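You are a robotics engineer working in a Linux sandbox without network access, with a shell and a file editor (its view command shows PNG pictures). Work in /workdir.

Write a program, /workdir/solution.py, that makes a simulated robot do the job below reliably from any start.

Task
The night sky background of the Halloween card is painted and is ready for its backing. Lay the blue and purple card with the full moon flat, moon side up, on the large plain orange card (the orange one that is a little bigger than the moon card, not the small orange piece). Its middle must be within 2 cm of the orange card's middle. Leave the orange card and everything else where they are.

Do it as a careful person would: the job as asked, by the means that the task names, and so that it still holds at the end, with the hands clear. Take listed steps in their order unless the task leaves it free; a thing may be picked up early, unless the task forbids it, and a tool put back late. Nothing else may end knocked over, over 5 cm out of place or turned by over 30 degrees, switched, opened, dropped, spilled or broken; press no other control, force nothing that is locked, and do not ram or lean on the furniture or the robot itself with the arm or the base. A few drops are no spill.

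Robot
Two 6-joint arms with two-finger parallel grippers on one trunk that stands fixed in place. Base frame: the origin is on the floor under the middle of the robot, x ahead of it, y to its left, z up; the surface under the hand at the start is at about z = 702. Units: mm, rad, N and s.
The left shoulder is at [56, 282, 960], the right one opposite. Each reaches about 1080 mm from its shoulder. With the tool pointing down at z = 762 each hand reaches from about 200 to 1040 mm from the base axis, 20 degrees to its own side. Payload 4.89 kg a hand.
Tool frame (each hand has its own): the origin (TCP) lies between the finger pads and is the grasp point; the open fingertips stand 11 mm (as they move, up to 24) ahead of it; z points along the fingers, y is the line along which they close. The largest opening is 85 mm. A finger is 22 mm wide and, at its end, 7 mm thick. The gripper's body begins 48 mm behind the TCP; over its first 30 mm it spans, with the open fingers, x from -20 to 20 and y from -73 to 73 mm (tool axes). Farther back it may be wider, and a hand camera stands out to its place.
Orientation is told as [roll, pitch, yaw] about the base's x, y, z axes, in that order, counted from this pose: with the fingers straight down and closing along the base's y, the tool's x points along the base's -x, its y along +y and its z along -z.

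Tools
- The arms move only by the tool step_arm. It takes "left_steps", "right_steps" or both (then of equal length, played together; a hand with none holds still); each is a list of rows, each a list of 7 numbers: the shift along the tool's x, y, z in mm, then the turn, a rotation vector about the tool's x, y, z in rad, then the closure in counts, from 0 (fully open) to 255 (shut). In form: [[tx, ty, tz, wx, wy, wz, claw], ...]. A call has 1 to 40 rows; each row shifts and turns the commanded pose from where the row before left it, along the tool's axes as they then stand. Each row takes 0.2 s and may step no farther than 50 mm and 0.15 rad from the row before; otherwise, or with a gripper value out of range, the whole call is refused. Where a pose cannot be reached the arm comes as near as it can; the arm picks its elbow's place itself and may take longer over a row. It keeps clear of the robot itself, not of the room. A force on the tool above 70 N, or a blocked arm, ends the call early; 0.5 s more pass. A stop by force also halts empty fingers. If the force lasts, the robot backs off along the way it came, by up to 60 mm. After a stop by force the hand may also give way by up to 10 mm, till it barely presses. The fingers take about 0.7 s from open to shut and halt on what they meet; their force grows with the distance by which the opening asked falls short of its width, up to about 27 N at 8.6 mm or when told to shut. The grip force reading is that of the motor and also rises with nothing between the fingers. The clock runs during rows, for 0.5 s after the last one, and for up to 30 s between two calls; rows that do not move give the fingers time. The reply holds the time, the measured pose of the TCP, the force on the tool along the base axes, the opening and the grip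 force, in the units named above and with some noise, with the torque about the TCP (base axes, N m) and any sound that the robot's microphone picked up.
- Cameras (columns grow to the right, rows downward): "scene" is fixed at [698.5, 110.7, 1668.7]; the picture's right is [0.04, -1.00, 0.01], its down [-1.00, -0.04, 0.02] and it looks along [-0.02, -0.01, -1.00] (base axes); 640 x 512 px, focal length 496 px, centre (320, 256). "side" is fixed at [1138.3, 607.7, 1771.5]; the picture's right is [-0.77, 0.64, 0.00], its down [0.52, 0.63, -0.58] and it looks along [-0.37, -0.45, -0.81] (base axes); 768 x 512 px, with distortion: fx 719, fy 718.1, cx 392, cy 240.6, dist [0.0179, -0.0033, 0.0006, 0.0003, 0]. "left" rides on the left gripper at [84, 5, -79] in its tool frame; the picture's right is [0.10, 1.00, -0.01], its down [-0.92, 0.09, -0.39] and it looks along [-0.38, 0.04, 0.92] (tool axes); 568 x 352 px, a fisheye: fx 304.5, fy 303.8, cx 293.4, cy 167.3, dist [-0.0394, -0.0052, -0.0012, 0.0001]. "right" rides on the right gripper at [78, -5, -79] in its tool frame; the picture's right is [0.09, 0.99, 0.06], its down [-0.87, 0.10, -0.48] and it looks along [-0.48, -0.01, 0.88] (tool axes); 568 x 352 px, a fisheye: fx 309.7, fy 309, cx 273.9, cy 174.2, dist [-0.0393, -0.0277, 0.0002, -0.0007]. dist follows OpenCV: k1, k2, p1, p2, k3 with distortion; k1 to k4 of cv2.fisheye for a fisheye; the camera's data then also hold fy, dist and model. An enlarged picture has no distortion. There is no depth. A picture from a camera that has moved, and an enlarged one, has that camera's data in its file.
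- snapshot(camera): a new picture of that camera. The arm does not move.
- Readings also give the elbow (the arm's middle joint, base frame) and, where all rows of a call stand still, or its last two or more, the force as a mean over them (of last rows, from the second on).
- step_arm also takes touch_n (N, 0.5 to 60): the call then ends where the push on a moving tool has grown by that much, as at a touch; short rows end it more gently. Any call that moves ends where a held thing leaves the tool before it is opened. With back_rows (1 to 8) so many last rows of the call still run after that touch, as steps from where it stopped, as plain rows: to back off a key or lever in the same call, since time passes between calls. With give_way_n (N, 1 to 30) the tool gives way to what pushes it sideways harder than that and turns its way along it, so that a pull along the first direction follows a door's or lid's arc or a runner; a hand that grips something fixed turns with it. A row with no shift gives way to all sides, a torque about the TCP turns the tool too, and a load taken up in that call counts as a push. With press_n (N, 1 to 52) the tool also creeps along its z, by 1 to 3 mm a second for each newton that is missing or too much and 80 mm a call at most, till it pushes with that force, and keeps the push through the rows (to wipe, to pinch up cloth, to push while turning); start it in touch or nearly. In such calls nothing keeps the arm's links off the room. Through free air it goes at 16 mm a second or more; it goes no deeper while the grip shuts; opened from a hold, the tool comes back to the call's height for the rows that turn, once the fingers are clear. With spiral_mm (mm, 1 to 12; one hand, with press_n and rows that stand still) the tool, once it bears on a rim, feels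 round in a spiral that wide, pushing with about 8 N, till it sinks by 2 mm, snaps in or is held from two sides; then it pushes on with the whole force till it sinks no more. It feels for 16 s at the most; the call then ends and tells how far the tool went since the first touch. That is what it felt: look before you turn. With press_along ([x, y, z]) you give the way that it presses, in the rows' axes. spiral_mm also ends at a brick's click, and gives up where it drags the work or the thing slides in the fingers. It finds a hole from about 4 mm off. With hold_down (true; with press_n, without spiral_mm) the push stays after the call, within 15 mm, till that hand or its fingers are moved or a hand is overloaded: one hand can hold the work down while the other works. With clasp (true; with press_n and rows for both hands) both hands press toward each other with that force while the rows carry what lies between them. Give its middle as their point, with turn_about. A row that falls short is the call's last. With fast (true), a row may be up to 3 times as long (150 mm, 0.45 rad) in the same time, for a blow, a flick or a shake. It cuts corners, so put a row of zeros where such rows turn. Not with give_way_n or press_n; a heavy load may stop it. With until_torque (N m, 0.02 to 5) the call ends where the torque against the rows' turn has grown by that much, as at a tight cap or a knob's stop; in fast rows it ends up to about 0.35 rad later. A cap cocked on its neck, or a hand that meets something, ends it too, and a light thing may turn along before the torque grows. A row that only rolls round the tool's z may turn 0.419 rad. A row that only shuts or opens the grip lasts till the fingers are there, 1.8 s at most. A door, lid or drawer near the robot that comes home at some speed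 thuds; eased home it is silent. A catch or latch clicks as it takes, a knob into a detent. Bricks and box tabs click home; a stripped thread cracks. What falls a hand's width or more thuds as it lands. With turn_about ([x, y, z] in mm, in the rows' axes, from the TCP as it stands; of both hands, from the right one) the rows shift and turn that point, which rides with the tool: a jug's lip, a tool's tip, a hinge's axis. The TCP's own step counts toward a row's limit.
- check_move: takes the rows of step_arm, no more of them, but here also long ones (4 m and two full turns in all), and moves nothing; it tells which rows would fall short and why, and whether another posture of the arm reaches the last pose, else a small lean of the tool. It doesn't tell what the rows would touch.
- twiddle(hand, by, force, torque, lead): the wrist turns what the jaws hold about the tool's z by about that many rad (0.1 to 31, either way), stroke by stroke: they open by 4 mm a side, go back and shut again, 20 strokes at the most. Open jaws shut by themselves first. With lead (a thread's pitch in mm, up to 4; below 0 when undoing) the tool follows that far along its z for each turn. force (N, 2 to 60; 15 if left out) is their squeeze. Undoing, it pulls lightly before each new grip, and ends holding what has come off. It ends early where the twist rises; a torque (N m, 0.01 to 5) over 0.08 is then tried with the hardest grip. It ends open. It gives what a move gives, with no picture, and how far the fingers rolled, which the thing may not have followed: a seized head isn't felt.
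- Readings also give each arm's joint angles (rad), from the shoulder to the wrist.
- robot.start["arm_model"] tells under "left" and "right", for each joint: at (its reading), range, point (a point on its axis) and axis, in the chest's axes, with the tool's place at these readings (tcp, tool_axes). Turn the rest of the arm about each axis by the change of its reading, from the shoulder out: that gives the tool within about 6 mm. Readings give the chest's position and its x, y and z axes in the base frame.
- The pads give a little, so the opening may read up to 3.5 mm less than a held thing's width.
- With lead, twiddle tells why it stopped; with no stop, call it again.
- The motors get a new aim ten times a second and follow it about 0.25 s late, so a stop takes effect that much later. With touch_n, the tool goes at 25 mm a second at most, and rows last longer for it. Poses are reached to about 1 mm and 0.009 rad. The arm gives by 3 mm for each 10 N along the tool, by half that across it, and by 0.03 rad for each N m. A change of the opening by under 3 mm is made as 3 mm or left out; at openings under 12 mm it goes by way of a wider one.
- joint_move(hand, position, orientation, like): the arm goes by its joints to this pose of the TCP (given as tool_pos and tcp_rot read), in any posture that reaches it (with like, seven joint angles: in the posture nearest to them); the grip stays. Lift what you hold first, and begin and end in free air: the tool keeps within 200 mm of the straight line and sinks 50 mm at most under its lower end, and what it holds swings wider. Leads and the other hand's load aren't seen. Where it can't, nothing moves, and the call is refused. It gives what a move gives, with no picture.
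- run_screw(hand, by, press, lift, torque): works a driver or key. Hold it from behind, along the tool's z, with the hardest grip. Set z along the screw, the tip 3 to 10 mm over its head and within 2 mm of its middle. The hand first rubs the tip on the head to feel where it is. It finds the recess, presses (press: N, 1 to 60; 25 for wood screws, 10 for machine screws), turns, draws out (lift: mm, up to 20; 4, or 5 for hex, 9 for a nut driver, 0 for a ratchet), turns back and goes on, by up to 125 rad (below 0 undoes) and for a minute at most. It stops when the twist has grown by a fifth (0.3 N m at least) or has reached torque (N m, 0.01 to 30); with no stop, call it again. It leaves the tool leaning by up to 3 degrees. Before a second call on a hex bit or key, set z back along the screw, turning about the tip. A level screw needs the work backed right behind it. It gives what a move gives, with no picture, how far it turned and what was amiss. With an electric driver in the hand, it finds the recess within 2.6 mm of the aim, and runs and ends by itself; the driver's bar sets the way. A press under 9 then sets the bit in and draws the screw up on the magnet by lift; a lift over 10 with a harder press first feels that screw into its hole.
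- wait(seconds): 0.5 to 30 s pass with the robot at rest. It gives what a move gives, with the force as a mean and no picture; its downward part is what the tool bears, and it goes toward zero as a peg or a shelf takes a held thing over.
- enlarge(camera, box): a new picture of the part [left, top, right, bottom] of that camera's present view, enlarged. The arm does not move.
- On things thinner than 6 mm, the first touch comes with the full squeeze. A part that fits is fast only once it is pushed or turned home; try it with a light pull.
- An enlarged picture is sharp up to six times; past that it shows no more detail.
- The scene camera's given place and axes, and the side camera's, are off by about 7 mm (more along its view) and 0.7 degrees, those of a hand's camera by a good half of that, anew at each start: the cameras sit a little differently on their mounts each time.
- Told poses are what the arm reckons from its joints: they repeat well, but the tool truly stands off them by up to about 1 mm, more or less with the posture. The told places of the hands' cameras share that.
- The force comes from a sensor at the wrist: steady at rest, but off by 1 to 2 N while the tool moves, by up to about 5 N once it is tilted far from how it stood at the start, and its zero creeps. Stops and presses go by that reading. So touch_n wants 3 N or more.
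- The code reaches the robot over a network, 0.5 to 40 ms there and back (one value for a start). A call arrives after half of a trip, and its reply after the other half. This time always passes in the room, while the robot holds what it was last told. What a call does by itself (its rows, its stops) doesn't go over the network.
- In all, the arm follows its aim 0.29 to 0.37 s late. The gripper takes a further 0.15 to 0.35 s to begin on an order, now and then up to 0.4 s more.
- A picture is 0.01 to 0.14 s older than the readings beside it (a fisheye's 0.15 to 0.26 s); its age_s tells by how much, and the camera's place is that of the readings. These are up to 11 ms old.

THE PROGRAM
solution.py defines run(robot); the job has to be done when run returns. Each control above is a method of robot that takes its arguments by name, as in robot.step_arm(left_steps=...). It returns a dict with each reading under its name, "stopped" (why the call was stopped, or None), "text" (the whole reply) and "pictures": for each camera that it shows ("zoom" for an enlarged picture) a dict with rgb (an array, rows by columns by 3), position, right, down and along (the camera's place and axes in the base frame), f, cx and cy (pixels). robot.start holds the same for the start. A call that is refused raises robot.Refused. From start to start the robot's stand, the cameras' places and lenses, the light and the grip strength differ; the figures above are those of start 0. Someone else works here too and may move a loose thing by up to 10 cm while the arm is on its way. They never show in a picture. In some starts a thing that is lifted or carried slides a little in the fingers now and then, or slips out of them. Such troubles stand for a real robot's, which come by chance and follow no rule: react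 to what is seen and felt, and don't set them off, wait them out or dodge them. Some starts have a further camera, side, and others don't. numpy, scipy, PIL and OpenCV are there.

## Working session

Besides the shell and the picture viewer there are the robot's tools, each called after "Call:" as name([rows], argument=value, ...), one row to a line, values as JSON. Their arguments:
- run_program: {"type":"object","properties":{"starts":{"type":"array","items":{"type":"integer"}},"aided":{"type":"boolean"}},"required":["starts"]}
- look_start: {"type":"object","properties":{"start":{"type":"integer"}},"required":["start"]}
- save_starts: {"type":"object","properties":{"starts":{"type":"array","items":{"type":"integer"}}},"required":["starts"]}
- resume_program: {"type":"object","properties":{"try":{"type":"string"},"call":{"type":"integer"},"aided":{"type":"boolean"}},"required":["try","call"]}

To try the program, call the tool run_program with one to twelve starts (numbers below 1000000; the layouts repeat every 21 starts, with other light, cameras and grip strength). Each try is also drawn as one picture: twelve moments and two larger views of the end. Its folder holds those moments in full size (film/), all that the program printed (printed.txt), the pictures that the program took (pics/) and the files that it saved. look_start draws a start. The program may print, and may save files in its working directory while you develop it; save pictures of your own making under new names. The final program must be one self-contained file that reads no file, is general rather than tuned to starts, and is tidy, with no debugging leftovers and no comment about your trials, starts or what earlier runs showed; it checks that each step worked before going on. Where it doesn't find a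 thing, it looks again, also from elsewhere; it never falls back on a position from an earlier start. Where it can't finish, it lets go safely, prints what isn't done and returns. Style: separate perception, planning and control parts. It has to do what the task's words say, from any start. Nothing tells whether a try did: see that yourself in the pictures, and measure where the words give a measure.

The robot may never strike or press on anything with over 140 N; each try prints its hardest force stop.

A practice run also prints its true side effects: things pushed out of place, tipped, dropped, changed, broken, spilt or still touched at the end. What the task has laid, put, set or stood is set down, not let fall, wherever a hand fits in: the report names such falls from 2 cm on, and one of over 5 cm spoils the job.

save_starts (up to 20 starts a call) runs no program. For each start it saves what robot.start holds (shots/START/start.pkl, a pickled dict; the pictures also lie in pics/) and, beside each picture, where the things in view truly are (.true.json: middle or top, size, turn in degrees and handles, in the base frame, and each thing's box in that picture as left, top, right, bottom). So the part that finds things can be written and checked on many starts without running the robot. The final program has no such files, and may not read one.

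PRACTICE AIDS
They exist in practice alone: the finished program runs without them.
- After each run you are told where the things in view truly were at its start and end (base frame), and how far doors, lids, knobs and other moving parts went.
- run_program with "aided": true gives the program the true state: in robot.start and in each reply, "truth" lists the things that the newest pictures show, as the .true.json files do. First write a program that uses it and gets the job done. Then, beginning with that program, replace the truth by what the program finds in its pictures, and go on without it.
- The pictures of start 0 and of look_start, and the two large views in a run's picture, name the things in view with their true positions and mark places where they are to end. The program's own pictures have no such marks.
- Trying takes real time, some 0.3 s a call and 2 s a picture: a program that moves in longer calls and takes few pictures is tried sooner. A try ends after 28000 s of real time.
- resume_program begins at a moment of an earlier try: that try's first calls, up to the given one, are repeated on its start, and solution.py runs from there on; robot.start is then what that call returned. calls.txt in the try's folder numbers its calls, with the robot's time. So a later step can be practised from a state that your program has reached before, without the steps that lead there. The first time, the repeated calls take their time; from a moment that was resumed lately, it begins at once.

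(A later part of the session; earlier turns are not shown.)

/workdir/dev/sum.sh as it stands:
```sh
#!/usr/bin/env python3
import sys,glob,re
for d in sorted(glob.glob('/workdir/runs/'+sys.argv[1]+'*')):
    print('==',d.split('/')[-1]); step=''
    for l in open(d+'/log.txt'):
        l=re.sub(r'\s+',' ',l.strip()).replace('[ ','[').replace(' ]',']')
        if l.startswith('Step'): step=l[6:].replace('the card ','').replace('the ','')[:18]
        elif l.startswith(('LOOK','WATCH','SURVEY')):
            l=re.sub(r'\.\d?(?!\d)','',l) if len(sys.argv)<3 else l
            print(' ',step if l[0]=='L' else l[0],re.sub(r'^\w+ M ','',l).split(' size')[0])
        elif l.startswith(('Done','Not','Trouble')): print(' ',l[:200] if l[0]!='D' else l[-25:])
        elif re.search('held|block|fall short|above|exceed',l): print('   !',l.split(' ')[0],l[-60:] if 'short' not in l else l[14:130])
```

Call:
run_program(starts=[1,24,25,26,27,30,35,38,39], aided=true)

```text
start 1: the program ran to its end; ended at 249 s after 126 calls; force stops 0; side effects: none; picture: runs/017_start1/film.png
truly, at the start (base frame, mm): night sky card middle [1008.0, -5.0, 799.0], turned -35.0 degrees; orange backing card middle [686.0, -251.0, 793.0], turned -99.0 degrees; black cardstock strip middle [872.0, -499.0, 793.0], its own corners [[859.0, -447.0, 793.0], [864.0, -553.0, 793.0], [886.0, -552.0, 793.0], [876.0, -446.0, 793.0]], 100% lying open; purple ink pad lid middle [952.0, -352.0, 813.0], turned -64.0 degrees; white card blank middle [903.0, 250.0, 793.0], turned -84.0 degrees; purple ink pad middle [952.0, -352.0, 806.0], turned -64.0 degrees; black cardstock sheet middle [906.0, -498.0, 793.0], its own corners [[876.0, -446.0, 793.0], [886.0, -552.0, 793.0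], [932.0, -549.0, 793.0], [927.0, -444.0, 793.0]], 100% lying open
truly, at the end (base frame, mm): night sky card middle [683.0, -250.0, 794.0], turned -98.0 degrees; orange backing card middle [686.0, -251.0, 793.0], turned -99.0 degrees; circle punch lever middle [885.0, -691.0, 850.0], turned to -0.0 degrees (shut 0.0, open 7.0); punch ram middle [868.0, -685.0, 828.0], slid to -0.0 (shut 0.0, open 9.0); circle punch middle [886.0, -691.0, 826.0], turned -110.0 degrees; black cardstock strip middle [872.0, -499.0, 793.0], its own corners [[859.0, -447.0, 793.0], [864.0, -553.0, 793.0], [886.0, -552.0, 793.0], [876.0, -446.0, 793.0]], 100% lying open; silver card strip middle [890.0, -781.0, 793.0], turned -94.0 degrees; black cardstock sheet middle [906.0, -498.0, 793.0], its own corners [[876.0, -446.0, 793.0], [886.0, -552.0, 793.0], [932.0, -549.0, 793.0], [927.0, -444.0, 793.0]], 100% lying open; purple ink pad lid middle [952.0, -352.0, 813.0], turned -64.0 degrees; purple ink pad middle [952.0, -352.0, 806.0], turned -64.0 degrees; glue tape runner middle [999.0, -513.0, 802.0], turned 80.0 degrees; paper ghost middle [1015.0, -247.0, 799.0], turned -90.0 degrees; white pencil middle [1004.0, -327.0, 803.0], turned 135.0 degrees; paper pumpkin middle [1036.0, -205.0, 800.0], turned -90.0 degrees; fine paint brush middle [1047.0, -177.0, 802.0], turned 32.0 degrees; glass craft board middle [1029.0, -120.0, 796.0], turned -90.0 degrees
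truly, parts that move: circle punch lever turns from 0 (shut) to 7 (open) degrees: -0 at the start, -0 to -0 on the way, -0 at the end; punch ram slides from 0 (shut) to 9 (open) mm: -0 at the start, -0 to -0 on the way, -0 at the end
Done: the moon card lies on the orange card, 4 mm from its middle.

start 24: the program ran to its end; ended at 167 s after 90 calls; force stops 0; side effects: none; picture: runs/017_start24/film.png
truly, at the start (base frame, mm): night sky card middle [901.0, 54.0, 720.0], turned 99.0 degrees; orange backing card middle [584.0, -197.0, 715.0], turned -77.0 degrees; black cardstock strip middle [780.0, -433.0, 715.0], its own corners [[766.0, -381.0, 715.0], [774.0, -486.0, 715.0], [795.0, -484.0, 715.0], [782.0, -380.0, 715.0]], 100% lying open; black cardstock sheet middle [814.0, -430.0, 715.0], its own corners [[782.0, -380.0, 715.0], [796.0, -484.0, 715.0], [841.0, -481.0, 715.0], [833.0, -376.0, 715.0]], 100% lying open; circle punch lever middle [784.0, -619.0, 765.0], turned to -0.0 degrees (shut 0.0, open 7.0); circle punch middle [785.0, -619.0, 744.0], turned -33.0 degrees; purple ink pad lid middle [855.0, -284.0, 733.0], turned -63.0 degrees; punch ram middle [774.0, -634.0, 745.0], slid to -0.0 (shut 0.0, open 8.0); purple ink pad middle [855.0, -284.0, 726.0], turned -63.0 degrees; glue tape runner middle [944.0, -453.0, 722.0], turned 119.0 degrees; yellow card strip middle [805.0, -656.0, 715.0], turned -86.0 degrees; white pencil middle [906.0, -258.0, 723.0], turned 137.0 degrees; white card blank middle [792.0, 308.0, 715.0], turned -88.0 degrees; silver card strip middle [806.0, -711.0, 715.0], turned -93.0 degrees; crossbones die middle [937.0, -225.0, 720.0], turned -89.0 degrees; powdered greeting tag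 middle [981.0, -549.0, 715.0], turned -83.0 degrees
truly, at the end (base frame, mm): night sky card middle [577.0, -199.0, 715.0], turned 103.0 degrees; orange backing card middle [584.0, -196.0, 715.0], turned -77.0 degrees; circle punch lever middle [784.0, -619.0, 765.0], turned to -0.0 degrees (shut 0.0, open 7.0); punch ram middle [774.0, -634.0, 745.0], slid to -0.0 (shut 0.0, open 8.0); circle punch middle [785.0, -619.0, 744.0], turned -33.0 degrees; yellow card strip middle [805.0, -656.0, 715.0], turned -86.0 degrees; black cardstock strip middle [780.0, -433.0, 715.0], its own corners [[766.0, -381.0, 715.0], [774.0, -486.0, 715.0], [795.0, -484.0, 715.0], [782.0, -380.0, 715.0]], 100% lying open; purple ink pad lid middle [855.0, -284.0, 733.0], turned -63.0 degrees; purple ink pad middle [855.0, -284.0, 726.0], turned -63.0 degrees; silver card strip middle [806.0, -711.0, 715.0], turned -93.0 degrees; black cardstock sheet middle [814.0, -430.0, 715.0], its own corners [[782.0, -380.0, 715.0], [796.0, -484.0, 715.0], [841.0, -481.0, 715.0], [833.0, -376.0, 715.0]], 100% lying open; white pencil middle [906.0, -258.0, 723.0], turned 137.0 degrees; paper ghost middle [914.0, -179.0, 720.0], turned -89.0 degrees; crossbones die middle [937.0, -225.0, 720.0], turned -89.0 degrees; paper pumpkin middle [934.0, -137.0, 720.0], turned -89.0 degrees; fine paint brush middle [944.0, -109.0, 723.0], turned 34.0 degrees
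truly, parts that move: circle punch lever turns from 0 (shut) to 7 (open) degrees: -0 at the start, -0 to -0 on the way, -0 at the end; punch ram slides from 0 (shut) to 8 (open) mm: -0 at the start, -0 to -0 on the way, -0 at the end
Done: the moon card lies on the orange card, 7 mm from its middle.

start 25: the program ran to its end; ended at 213 s after 114 calls; force stops 0; side effects: none; picture: runs/017_start25/film.png
truly, at the start (base frame, mm): night sky card middle [931.0, 172.0, 794.0], turned -59.0 degrees; orange backing card middle [615.0, -138.0, 788.0], turned -95.0 degrees; white card blank middle [785.0, 441.0, 788.0], turned -90.0 degrees; black cardstock strip middle [852.0, -386.0, 788.0], its own corners [[830.0, -330.0, 788.0], [850.0, -445.0, 788.0], [874.0, -441.0, 788.0], [848.0, -327.0, 788.0]], 100% lying open; purple ink pad lid middle [919.0, -213.0, 808.0], turned -57.0 degrees; purple ink pad middle [919.0, -213.0, 801.0], turned -57.0 degrees; black cardstock sheet middle [889.0, -379.0, 788.0], its own corners [[849.0, -327.0, 788.0], [875.0, -441.0, 788.0], [924.0, -432.0, 788.0], [904.0, -317.0, 788.0]], 100% lying open; black card blank middle [867.0, 450.0, 788.0], turned -79.0 degrees; white pencil middle [972.0, -178.0, 798.0], turned 143.0 degrees
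truly, at the end (base frame, mm): night sky card middle [616.0, -138.0, 788.0], turned -95.0 degrees; orange backing card middle [619.0, -138.0, 788.0], turned -95.0 degrees; black cardstock strip middle [852.0, -386.0, 788.0], its own corners [[830.0, -330.0, 788.0], [850.0, -445.0, 788.0], [874.0, -441.0, 788.0], [848.0, -327.0, 788.0]], 100% lying open; purple ink pad lid middle [919.0, -212.0, 808.0], turned -57.0 degrees; purple ink pad middle [919.0, -212.0, 801.0], turned -57.0 degrees; black cardstock sheet middle [889.0, -379.0, 788.0], its own corners [[849.0, -327.0, 788.0], [875.0, -441.0, 788.0], [924.0, -432.0, 788.0], [904.0, -317.0, 788.0]], 100% lying open; yellow card strip middle [904.0, -632.0, 788.0], turned -80.0 degrees; silver card strip middle [911.0, -692.0, 788.0], turned -87.0 degrees; white pencil middle [973.0, -178.0, 798.0], turned 143.0 degrees; punch ram middle [982.0, -514.0, 822.0], slid to -0.0 (shut 0.0, open 9.0); circle punch lever middle [995.0, -529.0, 844.0], turned to -0.0 degrees (shut 0.0, open 7.0); paper ghost middle [973.0, -89.0, 794.0], turned -83.0 degrees; orange paper sliver middle [982.0, -50.0, 794.0], turned -83.0 degrees; paper pumpkin middle [991.0, -40.0, 794.0], turned -83.0 degrees; crossbones die middle [1004.0, -138.0, 794.0], turned -83.0 degrees; circle punch middle [996.0, -529.0, 820.0], turned -138.0 degrees
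truly, parts that move: punch ram slides from 0 (shut) to 9 (open) mm: -0 at the start, -0 to -0 on the way, -0 at the end; circle punch lever turns from 0 (shut) to 7 (open) degrees: -0 at the start, -0 to -0 on the way, -0 at the end
Done: the moon card lies on the orange card, 4 mm from its middle.

start 26: the program ran to its end; ended at 250 s after 121 calls; force stops 0; side effects: none; picture: runs/017_start26/film.png
truly, at the start (base frame, mm): night sky card middle [956.0, 101.0, 779.0], turned -53.0 degrees; orange backing card middle [657.0, -150.0, 773.0], turned -98.0 degrees; black cardstock strip middle [860.0, -393.0, 773.0], its own corners [[843.0, -342.0, 773.0], [856.0, -446.0, 773.0], [878.0, -443.0, 773.0], [860.0, -340.0, 773.0]], 100% lying open; black cardstock sheet middle [894.0, -388.0, 773.0], its own corners [[860.0, -340.0, 773.0], [878.0, -443.0, 773.0], [923.0, -438.0, 773.0], [910.0, -333.0, 773.0]], 100% lying open; purple ink pad lid middle [928.0, -240.0, 793.0], turned -60.0 degrees; purple ink pad middle [928.0, -240.0, 786.0], turned -60.0 degrees; white card blank middle [836.0, 358.0, 773.0], turned -33.0 degrees; white pencil middle [977.0, -212.0, 782.0], turned 140.0 degrees; punch ram middle [970.0, -530.0, 806.0], slid to -0.0 (shut 0.0, open 9.0); circle punch lever middle [983.0, -541.0, 828.0], turned to -0.0 degrees (shut 0.0, open 7.0); glue tape runner middle [1018.0, -433.0, 781.0], turned 77.0 degrees; crossbones die middle [1007.0, -177.0, 779.0], turned -86.0 degrees; black card blank middle [905.0, 363.0, 773.0], turned -106.0 degrees; paper ghost middle [982.0, -132.0, 779.0], turned -86.0 degrees; yellow card strip middle [896.0, -615.0, 773.0], turned -83.0 degrees; bat die middle [1020.0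, -149.0, 779.0], turned -86.0 degrees
truly, at the end (base frame, mm): night sky card middle [651.0, -151.0, 773.0], turned -98.0 degrees; orange backing card middle [657.0, -150.0, 773.0], turned -98.0 degrees; black cardstock strip middle [860.0, -393.0, 773.0], its own corners [[843.0, -342.0, 773.0], [856.0, -446.0, 773.0], [878.0, -443.0, 773.0], [860.0, -340.0, 773.0]], 100% lying open; purple ink pad lid middle [928.0, -240.0, 793.0], turned -60.0 degrees; yellow card strip middle [896.0, -615.0, 773.0], turned -83.0 degrees; purple ink pad middle [928.0, -240.0, 786.0], turned -60.0 degrees; black cardstock sheet middle [894.0, -388.0, 773.0], its own corners [[860.0, -340.0, 773.0], [878.0, -443.0, 773.0], [923.0, -438.0, 773.0], [910.0, -333.0, 773.0]], 100% lying open; silver card strip middle [900.0, -670.0, 773.0], turned -90.0 degrees; punch ram middle [970.0, -530.0, 806.0], slid to -0.0 (shut 0.0, open 9.0); circle punch lever middle [983.0, -541.0, 828.0], turned to -0.0 degrees (shut 0.0, open 7.0); white pencil middle [978.0, -211.0, 782.0], turned 140.0 degrees; paper ghost middle [982.0, -132.0, 779.0], turned -86.0 degrees; circle punch middle [984.0, -542.0, 804.0], turned -130.0 degrees; paper pumpkin middle [1000.0, -88.0, 779.0], turned -86.0 degrees; crossbones die middle [1008.0, -177.0, 779.0], turned -86.0 degrees; fine paint brush middle [1008.0, -60.0, 782.0], turned 37.0 degrees
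truly, parts that move: punch ram slides from 0 (shut) to 9 (open) mm: -0 at the start, -0 to -0 on the way, -0 at the end; circle punch lever turns from 0 (shut) to 7 (open) degrees: -0 at the start, -0 to -0 on the way, -0 at the end; die cutting machine crank turns from 0 (shut) to 360 (open) degrees: -0 at the start, -0 to -0 on the way, -0 at the end; lower roller turns from 0 (shut) to 360 (open) degrees: -0 at the start, -0 to -0 on the way, -0 at the end; upper roller turns from 0 (shut) to 360 (open) degrees: -0 at the start, -0 to -0 on the way, -0 at the end
Done: the moon card lies on the orange card, 6 mm from its middle.

start 27: the program ran to its end; ended at 189 s after 97 calls; force stops 0; side effects: none; picture: runs/017_start27/film.png
truly, at the start (base frame, mm): night sky card middle [914.0, 166.0, 837.0], turned -44.0 degrees; orange backing card middle [574.0, -120.0, 831.0], turned -92.0 degrees; black cardstock strip middle [794.0, -392.0, 831.0], its own corners [[776.0, -334.0, 831.0], [789.0, -453.0, 831.0], [814.0, -450.0, 831.0], [795.0, -332.0, 831.0]], 100% lying open; white card blank middle [789.0, 450.0, 831.0], turned -95.0 degrees; black cardstock sheet middle [832.0, -388.0, 831.0], its own corners [[795.0, -332.0, 831.0], [814.0, -450.0, 831.0], [865.0, -444.0, 831.0], [852.0, -326.0, 831.0]], 100% lying open; purple ink pad lid middle [874.0, -221.0, 853.0], turned -61.0 degrees; purple ink pad middle [874.0, -221.0, 844.0], turned -61.0 degrees; black card blank middle [866.0, 450.0, 831.0], turned -87.0 degrees; white pencil middle [931.0, -190.0, 841.0], turned 139.0 degrees; punch ram middle [814.0, -600.0, 866.0], slid to -0.0 (shut 0.0, open 9.0); circle punch lever middle [832.0, -610.0, 890.0], turned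 to -0.0 degrees (shut 0.0, open 7.0)
truly, at the end (base frame, mm): night sky card middle [569.0, -121.0, 831.0], turned -92.0 degrees; orange backing card middle [574.0, -120.0, 831.0], turned -92.0 degrees; punch ram middle [814.0, -600.0, 866.0], slid to -0.0 (shut 0.0, open 9.0); circle punch lever middle [832.0, -610.0, 890.0], turned to -0.0 degrees (shut 0.0, open 7.0); black cardstock strip middle [794.0, -392.0, 831.0], its own corners [[776.0, -334.0, 831.0], [789.0, -453.0, 831.0], [814.0, -450.0, 831.0], [795.0, -332.0, 831.0]], 100% lying open; black cardstock sheet middle [832.0, -388.0, 831.0], its own corners [[795.0, -332.0, 831.0], [814.0, -450.0, 831.0], [865.0, -444.0, 831.0], [852.0, -326.0, 831.0]], 100% lying open; purple ink pad lid middle [874.0, -221.0, 853.0], turned -61.0 degrees; circle punch middle [833.0, -610.0, 864.0], turned -118.0 degrees; purple ink pad middle [874.0, -221.0, 844.0], turned -61.0 degrees; yellow card strip middle [830.0, -645.0, 830.0], turned -84.0 degrees; silver card strip middle [834.0, -706.0, 831.0], turned -91.0 degrees; white pencil middle [931.0, -190.0, 841.0], turned 139.0 degrees; paper ghost middle [937.0, -100.0, 837.0], turned -87.0 degrees; orange paper sliver middle [949.0, -61.0, 837.0], turned -87.0 degrees; paper pumpkin middle [959.0, -51.0, 837.0], turned -87.0 degrees; crossbones die middle [965.0, -152.0, 837.0], turned -87.0 degrees
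truly, parts that move: punch ram slides from 0 (shut) to 9 (open) mm: -0 at the start, -0 to -0 on the way, -0 at the end; circle punch lever turns from 0 (shut) to 7 (open) degrees: -0 at the start, -0 to -0 on the way, -0 at the end
Done: the moon card lies on the orange card, 5 mm from its middle.

start 30: the program ran to its end; ended at 237 s after 114 calls; force stops 0; side effects: none; picture: runs/017_start30/film.png
truly, at the start (base frame, mm): night sky card middle [901.0, 220.0, 862.0], turned -46.0 degrees; orange backing card middle [557.0, -49.0, 856.0], turned -100.0 degrees; black cardstock strip middle [770.0, -320.0, 855.0], its own corners [[754.0, -264.0, 855.0], [764.0, -379.0, 855.0], [788.0, -377.0, 855.0], [772.0, -262.0, 855.0]], 100% lying open; purple ink pad lid middle [851.0, -156.0, 877.0], turned -62.0 degrees; purple ink pad middle [851.0, -156.0, 869.0], turned -62.0 degrees; black cardstock sheet middle [807.0, -317.0, 855.0], its own corners [[772.0, -262.0, 855.0], [788.0, -377.0, 855.0], [838.0, -372.0, 855.0], [827.0, -257.0, 855.0]], 100% lying open; white pencil middle [906.0, -126.0, 866.0], turned 138.0 degrees; crossbones die middle [940.0, -90.0, 862.0], turned -88.0 degrees; paper ghost middle [914.0, -39.0, 862.0], turned -88.0 degrees; glue tape runner middle [955.0, -297.0, 865.0], turned 55.0 degrees; bat die middle [956.0, -59.0, 862.0], turned -88.0 degrees; fence die middle [993.0, -135.0, 862.0], turned -88.0 degrees; paper pumpkin middle [936.0, 8.0, 862.0], turned -88.0 degrees; rosette die middle [988.0, -107.0, 862.0], turned -88.0 degrees; tombstone die middle [978.0, -75.0, 863.0], turned -88.0 degrees; white card blank middle [773.0, 506.0, 855.0], turned -100.0 degrees
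truly, at the end (base frame, mm): night sky card middle [551.0, -49.0, 856.0], turned -100.0 degrees; orange backing card middle [557.0, -49.0, 856.0], turned -100.0 degrees; black cardstock strip middle [770.0, -320.0, 855.0], its own corners [[754.0, -264.0, 855.0], [764.0, -379.0, 855.0], [788.0, -377.0, 855.0], [772.0, -262.0, 855.0]], 100% lying open; black cardstock sheet middle [807.0, -317.0, 855.0], its own corners [[772.0, -262.0, 855.0], [788.0, -377.0, 855.0], [838.0, -372.0, 855.0], [827.0, -257.0, 855.0]], 100% lying open; yellow card strip middle [801.0, -566.0, 855.0], turned -85.0 degrees; purple ink pad lid middle [851.0, -156.0, 877.0], turned -62.0 degrees; purple ink pad middle [851.0, -156.0, 869.0], turned -62.0 degrees; punch ram middle [866.0, -499.0, 893.0], slid to -0.0 (shut 0.0, open 10.0); circle punch lever middle [878.0, -515.0, 917.0], turned to -0.0 degrees (shut 0.0, open 7.0); silver card strip middle [803.0, -626.0, 855.0], turned -92.0 degrees; circle punch middle [878.0, -516.0, 891.0], turned -143.0 degrees; white pencil middle [906.0, -126.0, 866.0], turned 138.0 degrees; paper ghost middle [914.0, -39.0, 862.0], turned -88.0 degrees; paper pumpkin middle [936.0, 8.0, 862.0], turned -88.0 degrees; crossbones die middle [940.0, -90.0, 862.0], turned -88.0 degrees; fine paint brush middle [946.0, 39.0, 865.0], turned 34.0 degrees
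truly, parts that move: punch ram slides from 0 (shut) to 10 (open) mm: -0 at the start, -0 to -0 on the way, -0 at the end; circle punch lever turns from 0 (shut) to 7 (open) degrees: -0 at the start, -0 to -0 on the way, -0 at the end; lower roller turns from 0 (shut) to 360 (open) degrees: 0 at the start, 0 to 0 on the way, 0 at the end; die cutting machine crank turns from 0 (shut) to 360 (open) degrees: 0 at the start, 0 to 0 on the way, 0 at the end
Done: the moon card lies on the orange card, 6 mm from its middle.

start 35: the program ran to its end; ended at 179 s after 97 calls; force stops 0; side effects: none; picture: runs/017_start35/film.png
truly, at the start (base frame, mm): night sky card middle [921.0, 205.0, 765.0], turned -59.0 degrees; orange backing card middle [586.0, -73.0, 759.0], turned -83.0 degrees; purple ink pad lid middle [882.0, -168.0, 778.0], turned -61.0 degrees; black cardstock strip middle [804.0, -334.0, 759.0], its own corners [[787.0, -277.0, 759.0], [799.0, -392.0, 759.0], [823.0, -390.0, 759.0], [805.0, -275.0, 759.0]], 100% lying open; purple ink pad middle [882.0, -168.0, 771.0], turned -61.0 degrees; black cardstock sheet middle [841.0, -330.0, 759.0], its own corners [[805.0, -275.0, 759.0], [823.0, -390.0, 759.0], [873.0, -384.0, 759.0], [860.0, -270.0, 759.0]], 100% lying open; white pencil middle [937.0, -137.0, 769.0], turned 139.0 degrees; glue tape runner middle [917.0, -342.0, 767.0], turned 122.0 degrees; paper ghost middle [943.0, -51.0, 765.0], turned -87.0 degrees; crossbones die middle [970.0, -100.0, 765.0], turned -87.0 degrees; white card blank middle [792.0, 492.0, 759.0], turned -28.0 degrees; bat die middle [985.0, -70.0, 765.0], turned -87.0 degrees; paper pumpkin middle [964.0, -3.0, 765.0], turned -87.0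 degrees; tombstone die middle [1008.0, -85.0, 766.0], turned -87.0 degrees; rosette die middle [1018.0, -116.0, 765.0], turned -87.0 degrees; fence die middle [1024.0, -145.0, 765.0], turned -87.0 degrees
truly, at the end (base frame, mm): night sky card middle [582.0, -74.0, 760.0], turned -83.0 degrees; orange backing card middle [588.0, -72.0, 759.0], turned -83.0 degrees; punch ram middle [827.0, -553.0, 792.0], slid to -0.0 (shut 0.0, open 9.0); circle punch lever middle [846.0, -558.0, 814.0], turned to -0.0 degrees (shut 0.0, open 7.0); black cardstock strip middle [804.0, -334.0, 759.0], its own corners [[787.0, -277.0, 759.0], [799.0, -392.0, 759.0], [823.0, -390.0, 759.0], [805.0, -275.0, 759.0]], 100% lying open; purple ink pad lid middle [882.0, -168.0, 778.0], turned -61.0 degrees; purple ink pad middle [882.0, -168.0, 771.0], turned -61.0 degrees; yellow card strip middle [839.0, -579.0, 759.0], turned -84.0 degrees; black cardstock sheet middle [841.0, -330.0, 759.0], its own corners [[805.0, -275.0, 759.0], [823.0, -390.0, 759.0], [873.0, -384.0, 759.0], [860.0, -270.0, 759.0]], 100% lying open; circle punch middle [847.0, -558.0, 791.0], turned -103.0 degrees; silver card strip middle [842.0, -639.0, 759.0], turned -91.0 degrees; white pencil middle [937.0, -137.0, 769.0], turned 139.0 degrees; paper ghost middle [943.0, -51.0, 765.0], turned -87.0 degrees; glue tape runner middle [917.0, -342.0, 767.0], turned 122.0 degrees; paper pumpkin middle [964.0, -3.0, 765.0], turned -87.0 degrees; crossbones die middle [970.0, -100.0, 765.0], turned -87.0 degrees
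truly, parts that move: punch ram slides from 0 (shut) to 9 (open) mm: -0 at the start, -0 to -0 on the way, -0 at the end; circle punch lever turns from 0 (shut) to 7 (open) degrees: -0 at the start, -0 to -0 on the way, -0 at the end
Done: the moon card lies on the orange card, 6 mm from its middle.

start 38: the program ran to its end; ended at 189 s after 98 calls; force stops 0; side effects: none; picture: runs/017_start38/film.png
truly, at the start (base frame, mm): night sky card middle [928.0, 136.0, 822.0], turned 136.0 degrees; orange backing card middle [579.0, -170.0, 815.0], turned -97.0 degrees; white card blank middle [794.0, 417.0, 815.0], turned -90.0 degrees; purple ink pad lid middle [890.0, -255.0, 836.0], turned -60.0 degrees; black cardstock strip middle [813.0, -427.0, 815.0], its own corners [[794.0, -369.0, 815.0], [808.0, -487.0, 815.0], [833.0, -484.0, 815.0], [812.0, -367.0, 815.0]], 100% lying open; purple ink pad middle [890.0, -255.0, 829.0], turned -60.0 degrees; black card blank middle [871.0, 424.0, 815.0], turned -66.0 degrees; black cardstock sheet middle [851.0, -422.0, 815.0], its own corners [[813.0, -367.0, 815.0], [833.0, -484.0, 815.0], [884.0, -478.0, 815.0], [869.0, -360.0, 815.0]], 100% lying open; white pencil middle [945.0, -222.0, 825.0], turned 140.0 degrees
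truly, at the end (base frame, mm): night sky card middle [574.0, -170.0, 816.0], turned 83.0 degrees; orange backing card middle [579.0, -170.0, 815.0], turned -97.0 degrees; black cardstock strip middle [813.0, -427.0, 815.0], its own corners [[794.0, -369.0, 815.0], [808.0, -487.0, 815.0], [833.0, -484.0, 815.0], [812.0, -367.0, 815.0]], 100% lying open; purple ink pad lid middle [890.0, -255.0, 836.0], turned -60.0 degrees; purple ink pad middle [890.0, -255.0, 829.0], turned -60.0 degrees; black cardstock sheet middle [851.0, -422.0, 815.0], its own corners [[813.0, -367.0, 815.0], [833.0, -484.0, 815.0], [884.0, -478.0, 815.0], [869.0, -360.0, 815.0]], 100% lying open; yellow card strip middle [853.0, -679.0, 815.0], turned -83.0 degrees; silver card strip middle [858.0, -740.0, 815.0], turned -90.0 degrees; punch ram middle [940.0, -588.0, 850.0], slid to -0.0 (shut 0.0, open 9.0); circle punch lever middle [953.0, -603.0, 873.0], turned to -0.0 degrees (shut 0.0, open 7.0); white pencil middle [945.0, -222.0, 825.0], turned 140.0 degrees; paper ghost middle [951.0, -133.0, 822.0], turned -86.0 degrees; glue tape runner middle [940.0, -418.0, 824.0], turned 94.0 degrees; circle punch middle [954.0, -604.0, 848.0], turned -137.0 degrees; paper pumpkin middle [971.0, -84.0, 822.0], turned -86.0 degrees; crossbones die middle [979.0, -184.0, 822.0], turned -86.0 degrees
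truly, parts that move: punch ram slides from 0 (shut) to 9 (open) mm: -0 at the start, -0 to -0 on the way, -0 at the end; circle punch lever turns from 0 (shut) to 7 (open) degrees: -0 at the start, -0 to -0 on the way, -0 at the end
Done: the moon card lies on the orange card, 6 mm from its middle.

start 39: the program ran to its end; ended at 205 s after 110 calls; force stops 0; side effects: none; picture: runs/017_start39/film.png
truly, at the start (base frame, mm): night sky card middle [938.0, 165.0, 782.0], turned 114.0 degrees; orange backing card middle [641.0, -107.0, 776.0], turned -88.0 degrees; white card blank middle [819.0, 412.0, 776.0], turned -66.0 degrees; black card blank middle [885.0, 413.0, 776.0], turned -93.0 degrees; orange card blank middle [950.0, 422.0, 776.0], turned -91.0 degrees
truly, at the end (base frame, mm): night sky card middle [637.0, -109.0, 776.0], turned 90.0 degrees; orange backing card middle [641.0, -107.0, 776.0], turned -88.0 degrees; circle punch lever middle [912.0, -445.0, 831.0], turned to -0.0 degrees (shut 0.0, open 7.0); purple ink pad lid middle [914.0, -186.0, 795.0], turned -59.0 degrees; black cardstock strip middle [849.0, -340.0, 776.0], its own corners [[831.0, -289.0, 776.0], [846.0, -394.0, 776.0], [868.0, -390.0, 776.0], [847.0, -287.0, 776.0]], 100% lying open; purple ink pad middle [914.0, -186.0, 788.0], turned -59.0 degrees; yellow card strip middle [890.0, -563.0, 776.0], turned -82.0 degrees; circle punch middle [913.0, -445.0, 808.0], turned -75.0 degrees; black cardstock sheet middle [883.0, -335.0, 776.0], its own corners [[848.0, -287.0, 776.0], [868.0, -390.0, 776.0], [913.0, -384.0, 776.0], [898.0, -279.0, 776.0]], 100% lying open; silver card strip middle [895.0, -617.0, 776.0], turned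 -89.0 degrees; white pencil middle [963.0, -156.0, 785.0], turned 141.0 degrees; paper ghost middle [965.0, -76.0, 782.0], turned -85.0 degrees; paper pumpkin middle [983.0, -32.0, 782.0], turned -85.0 degrees; crossbones die middle [992.0, -121.0, 782.0], turned -85.0 degrees; glue tape runner middle [956.0, -337.0, 784.0], turned 64.0 degrees; fine paint brush middle [990.0, -3.0, 784.0], turned 38.0 degrees
truly, parts that move: punch ram slides from 0 (shut) to 9 (open) mm: -0 at the start, -0 to -0 on the way, -0 at the end; circle punch lever turns from 0 (shut) to 7 (open) degrees: -0 at the start, -0 to -0 on the way, -0 at the end
Done: the moon card lies on the orange card, 5 mm from its middle.
```

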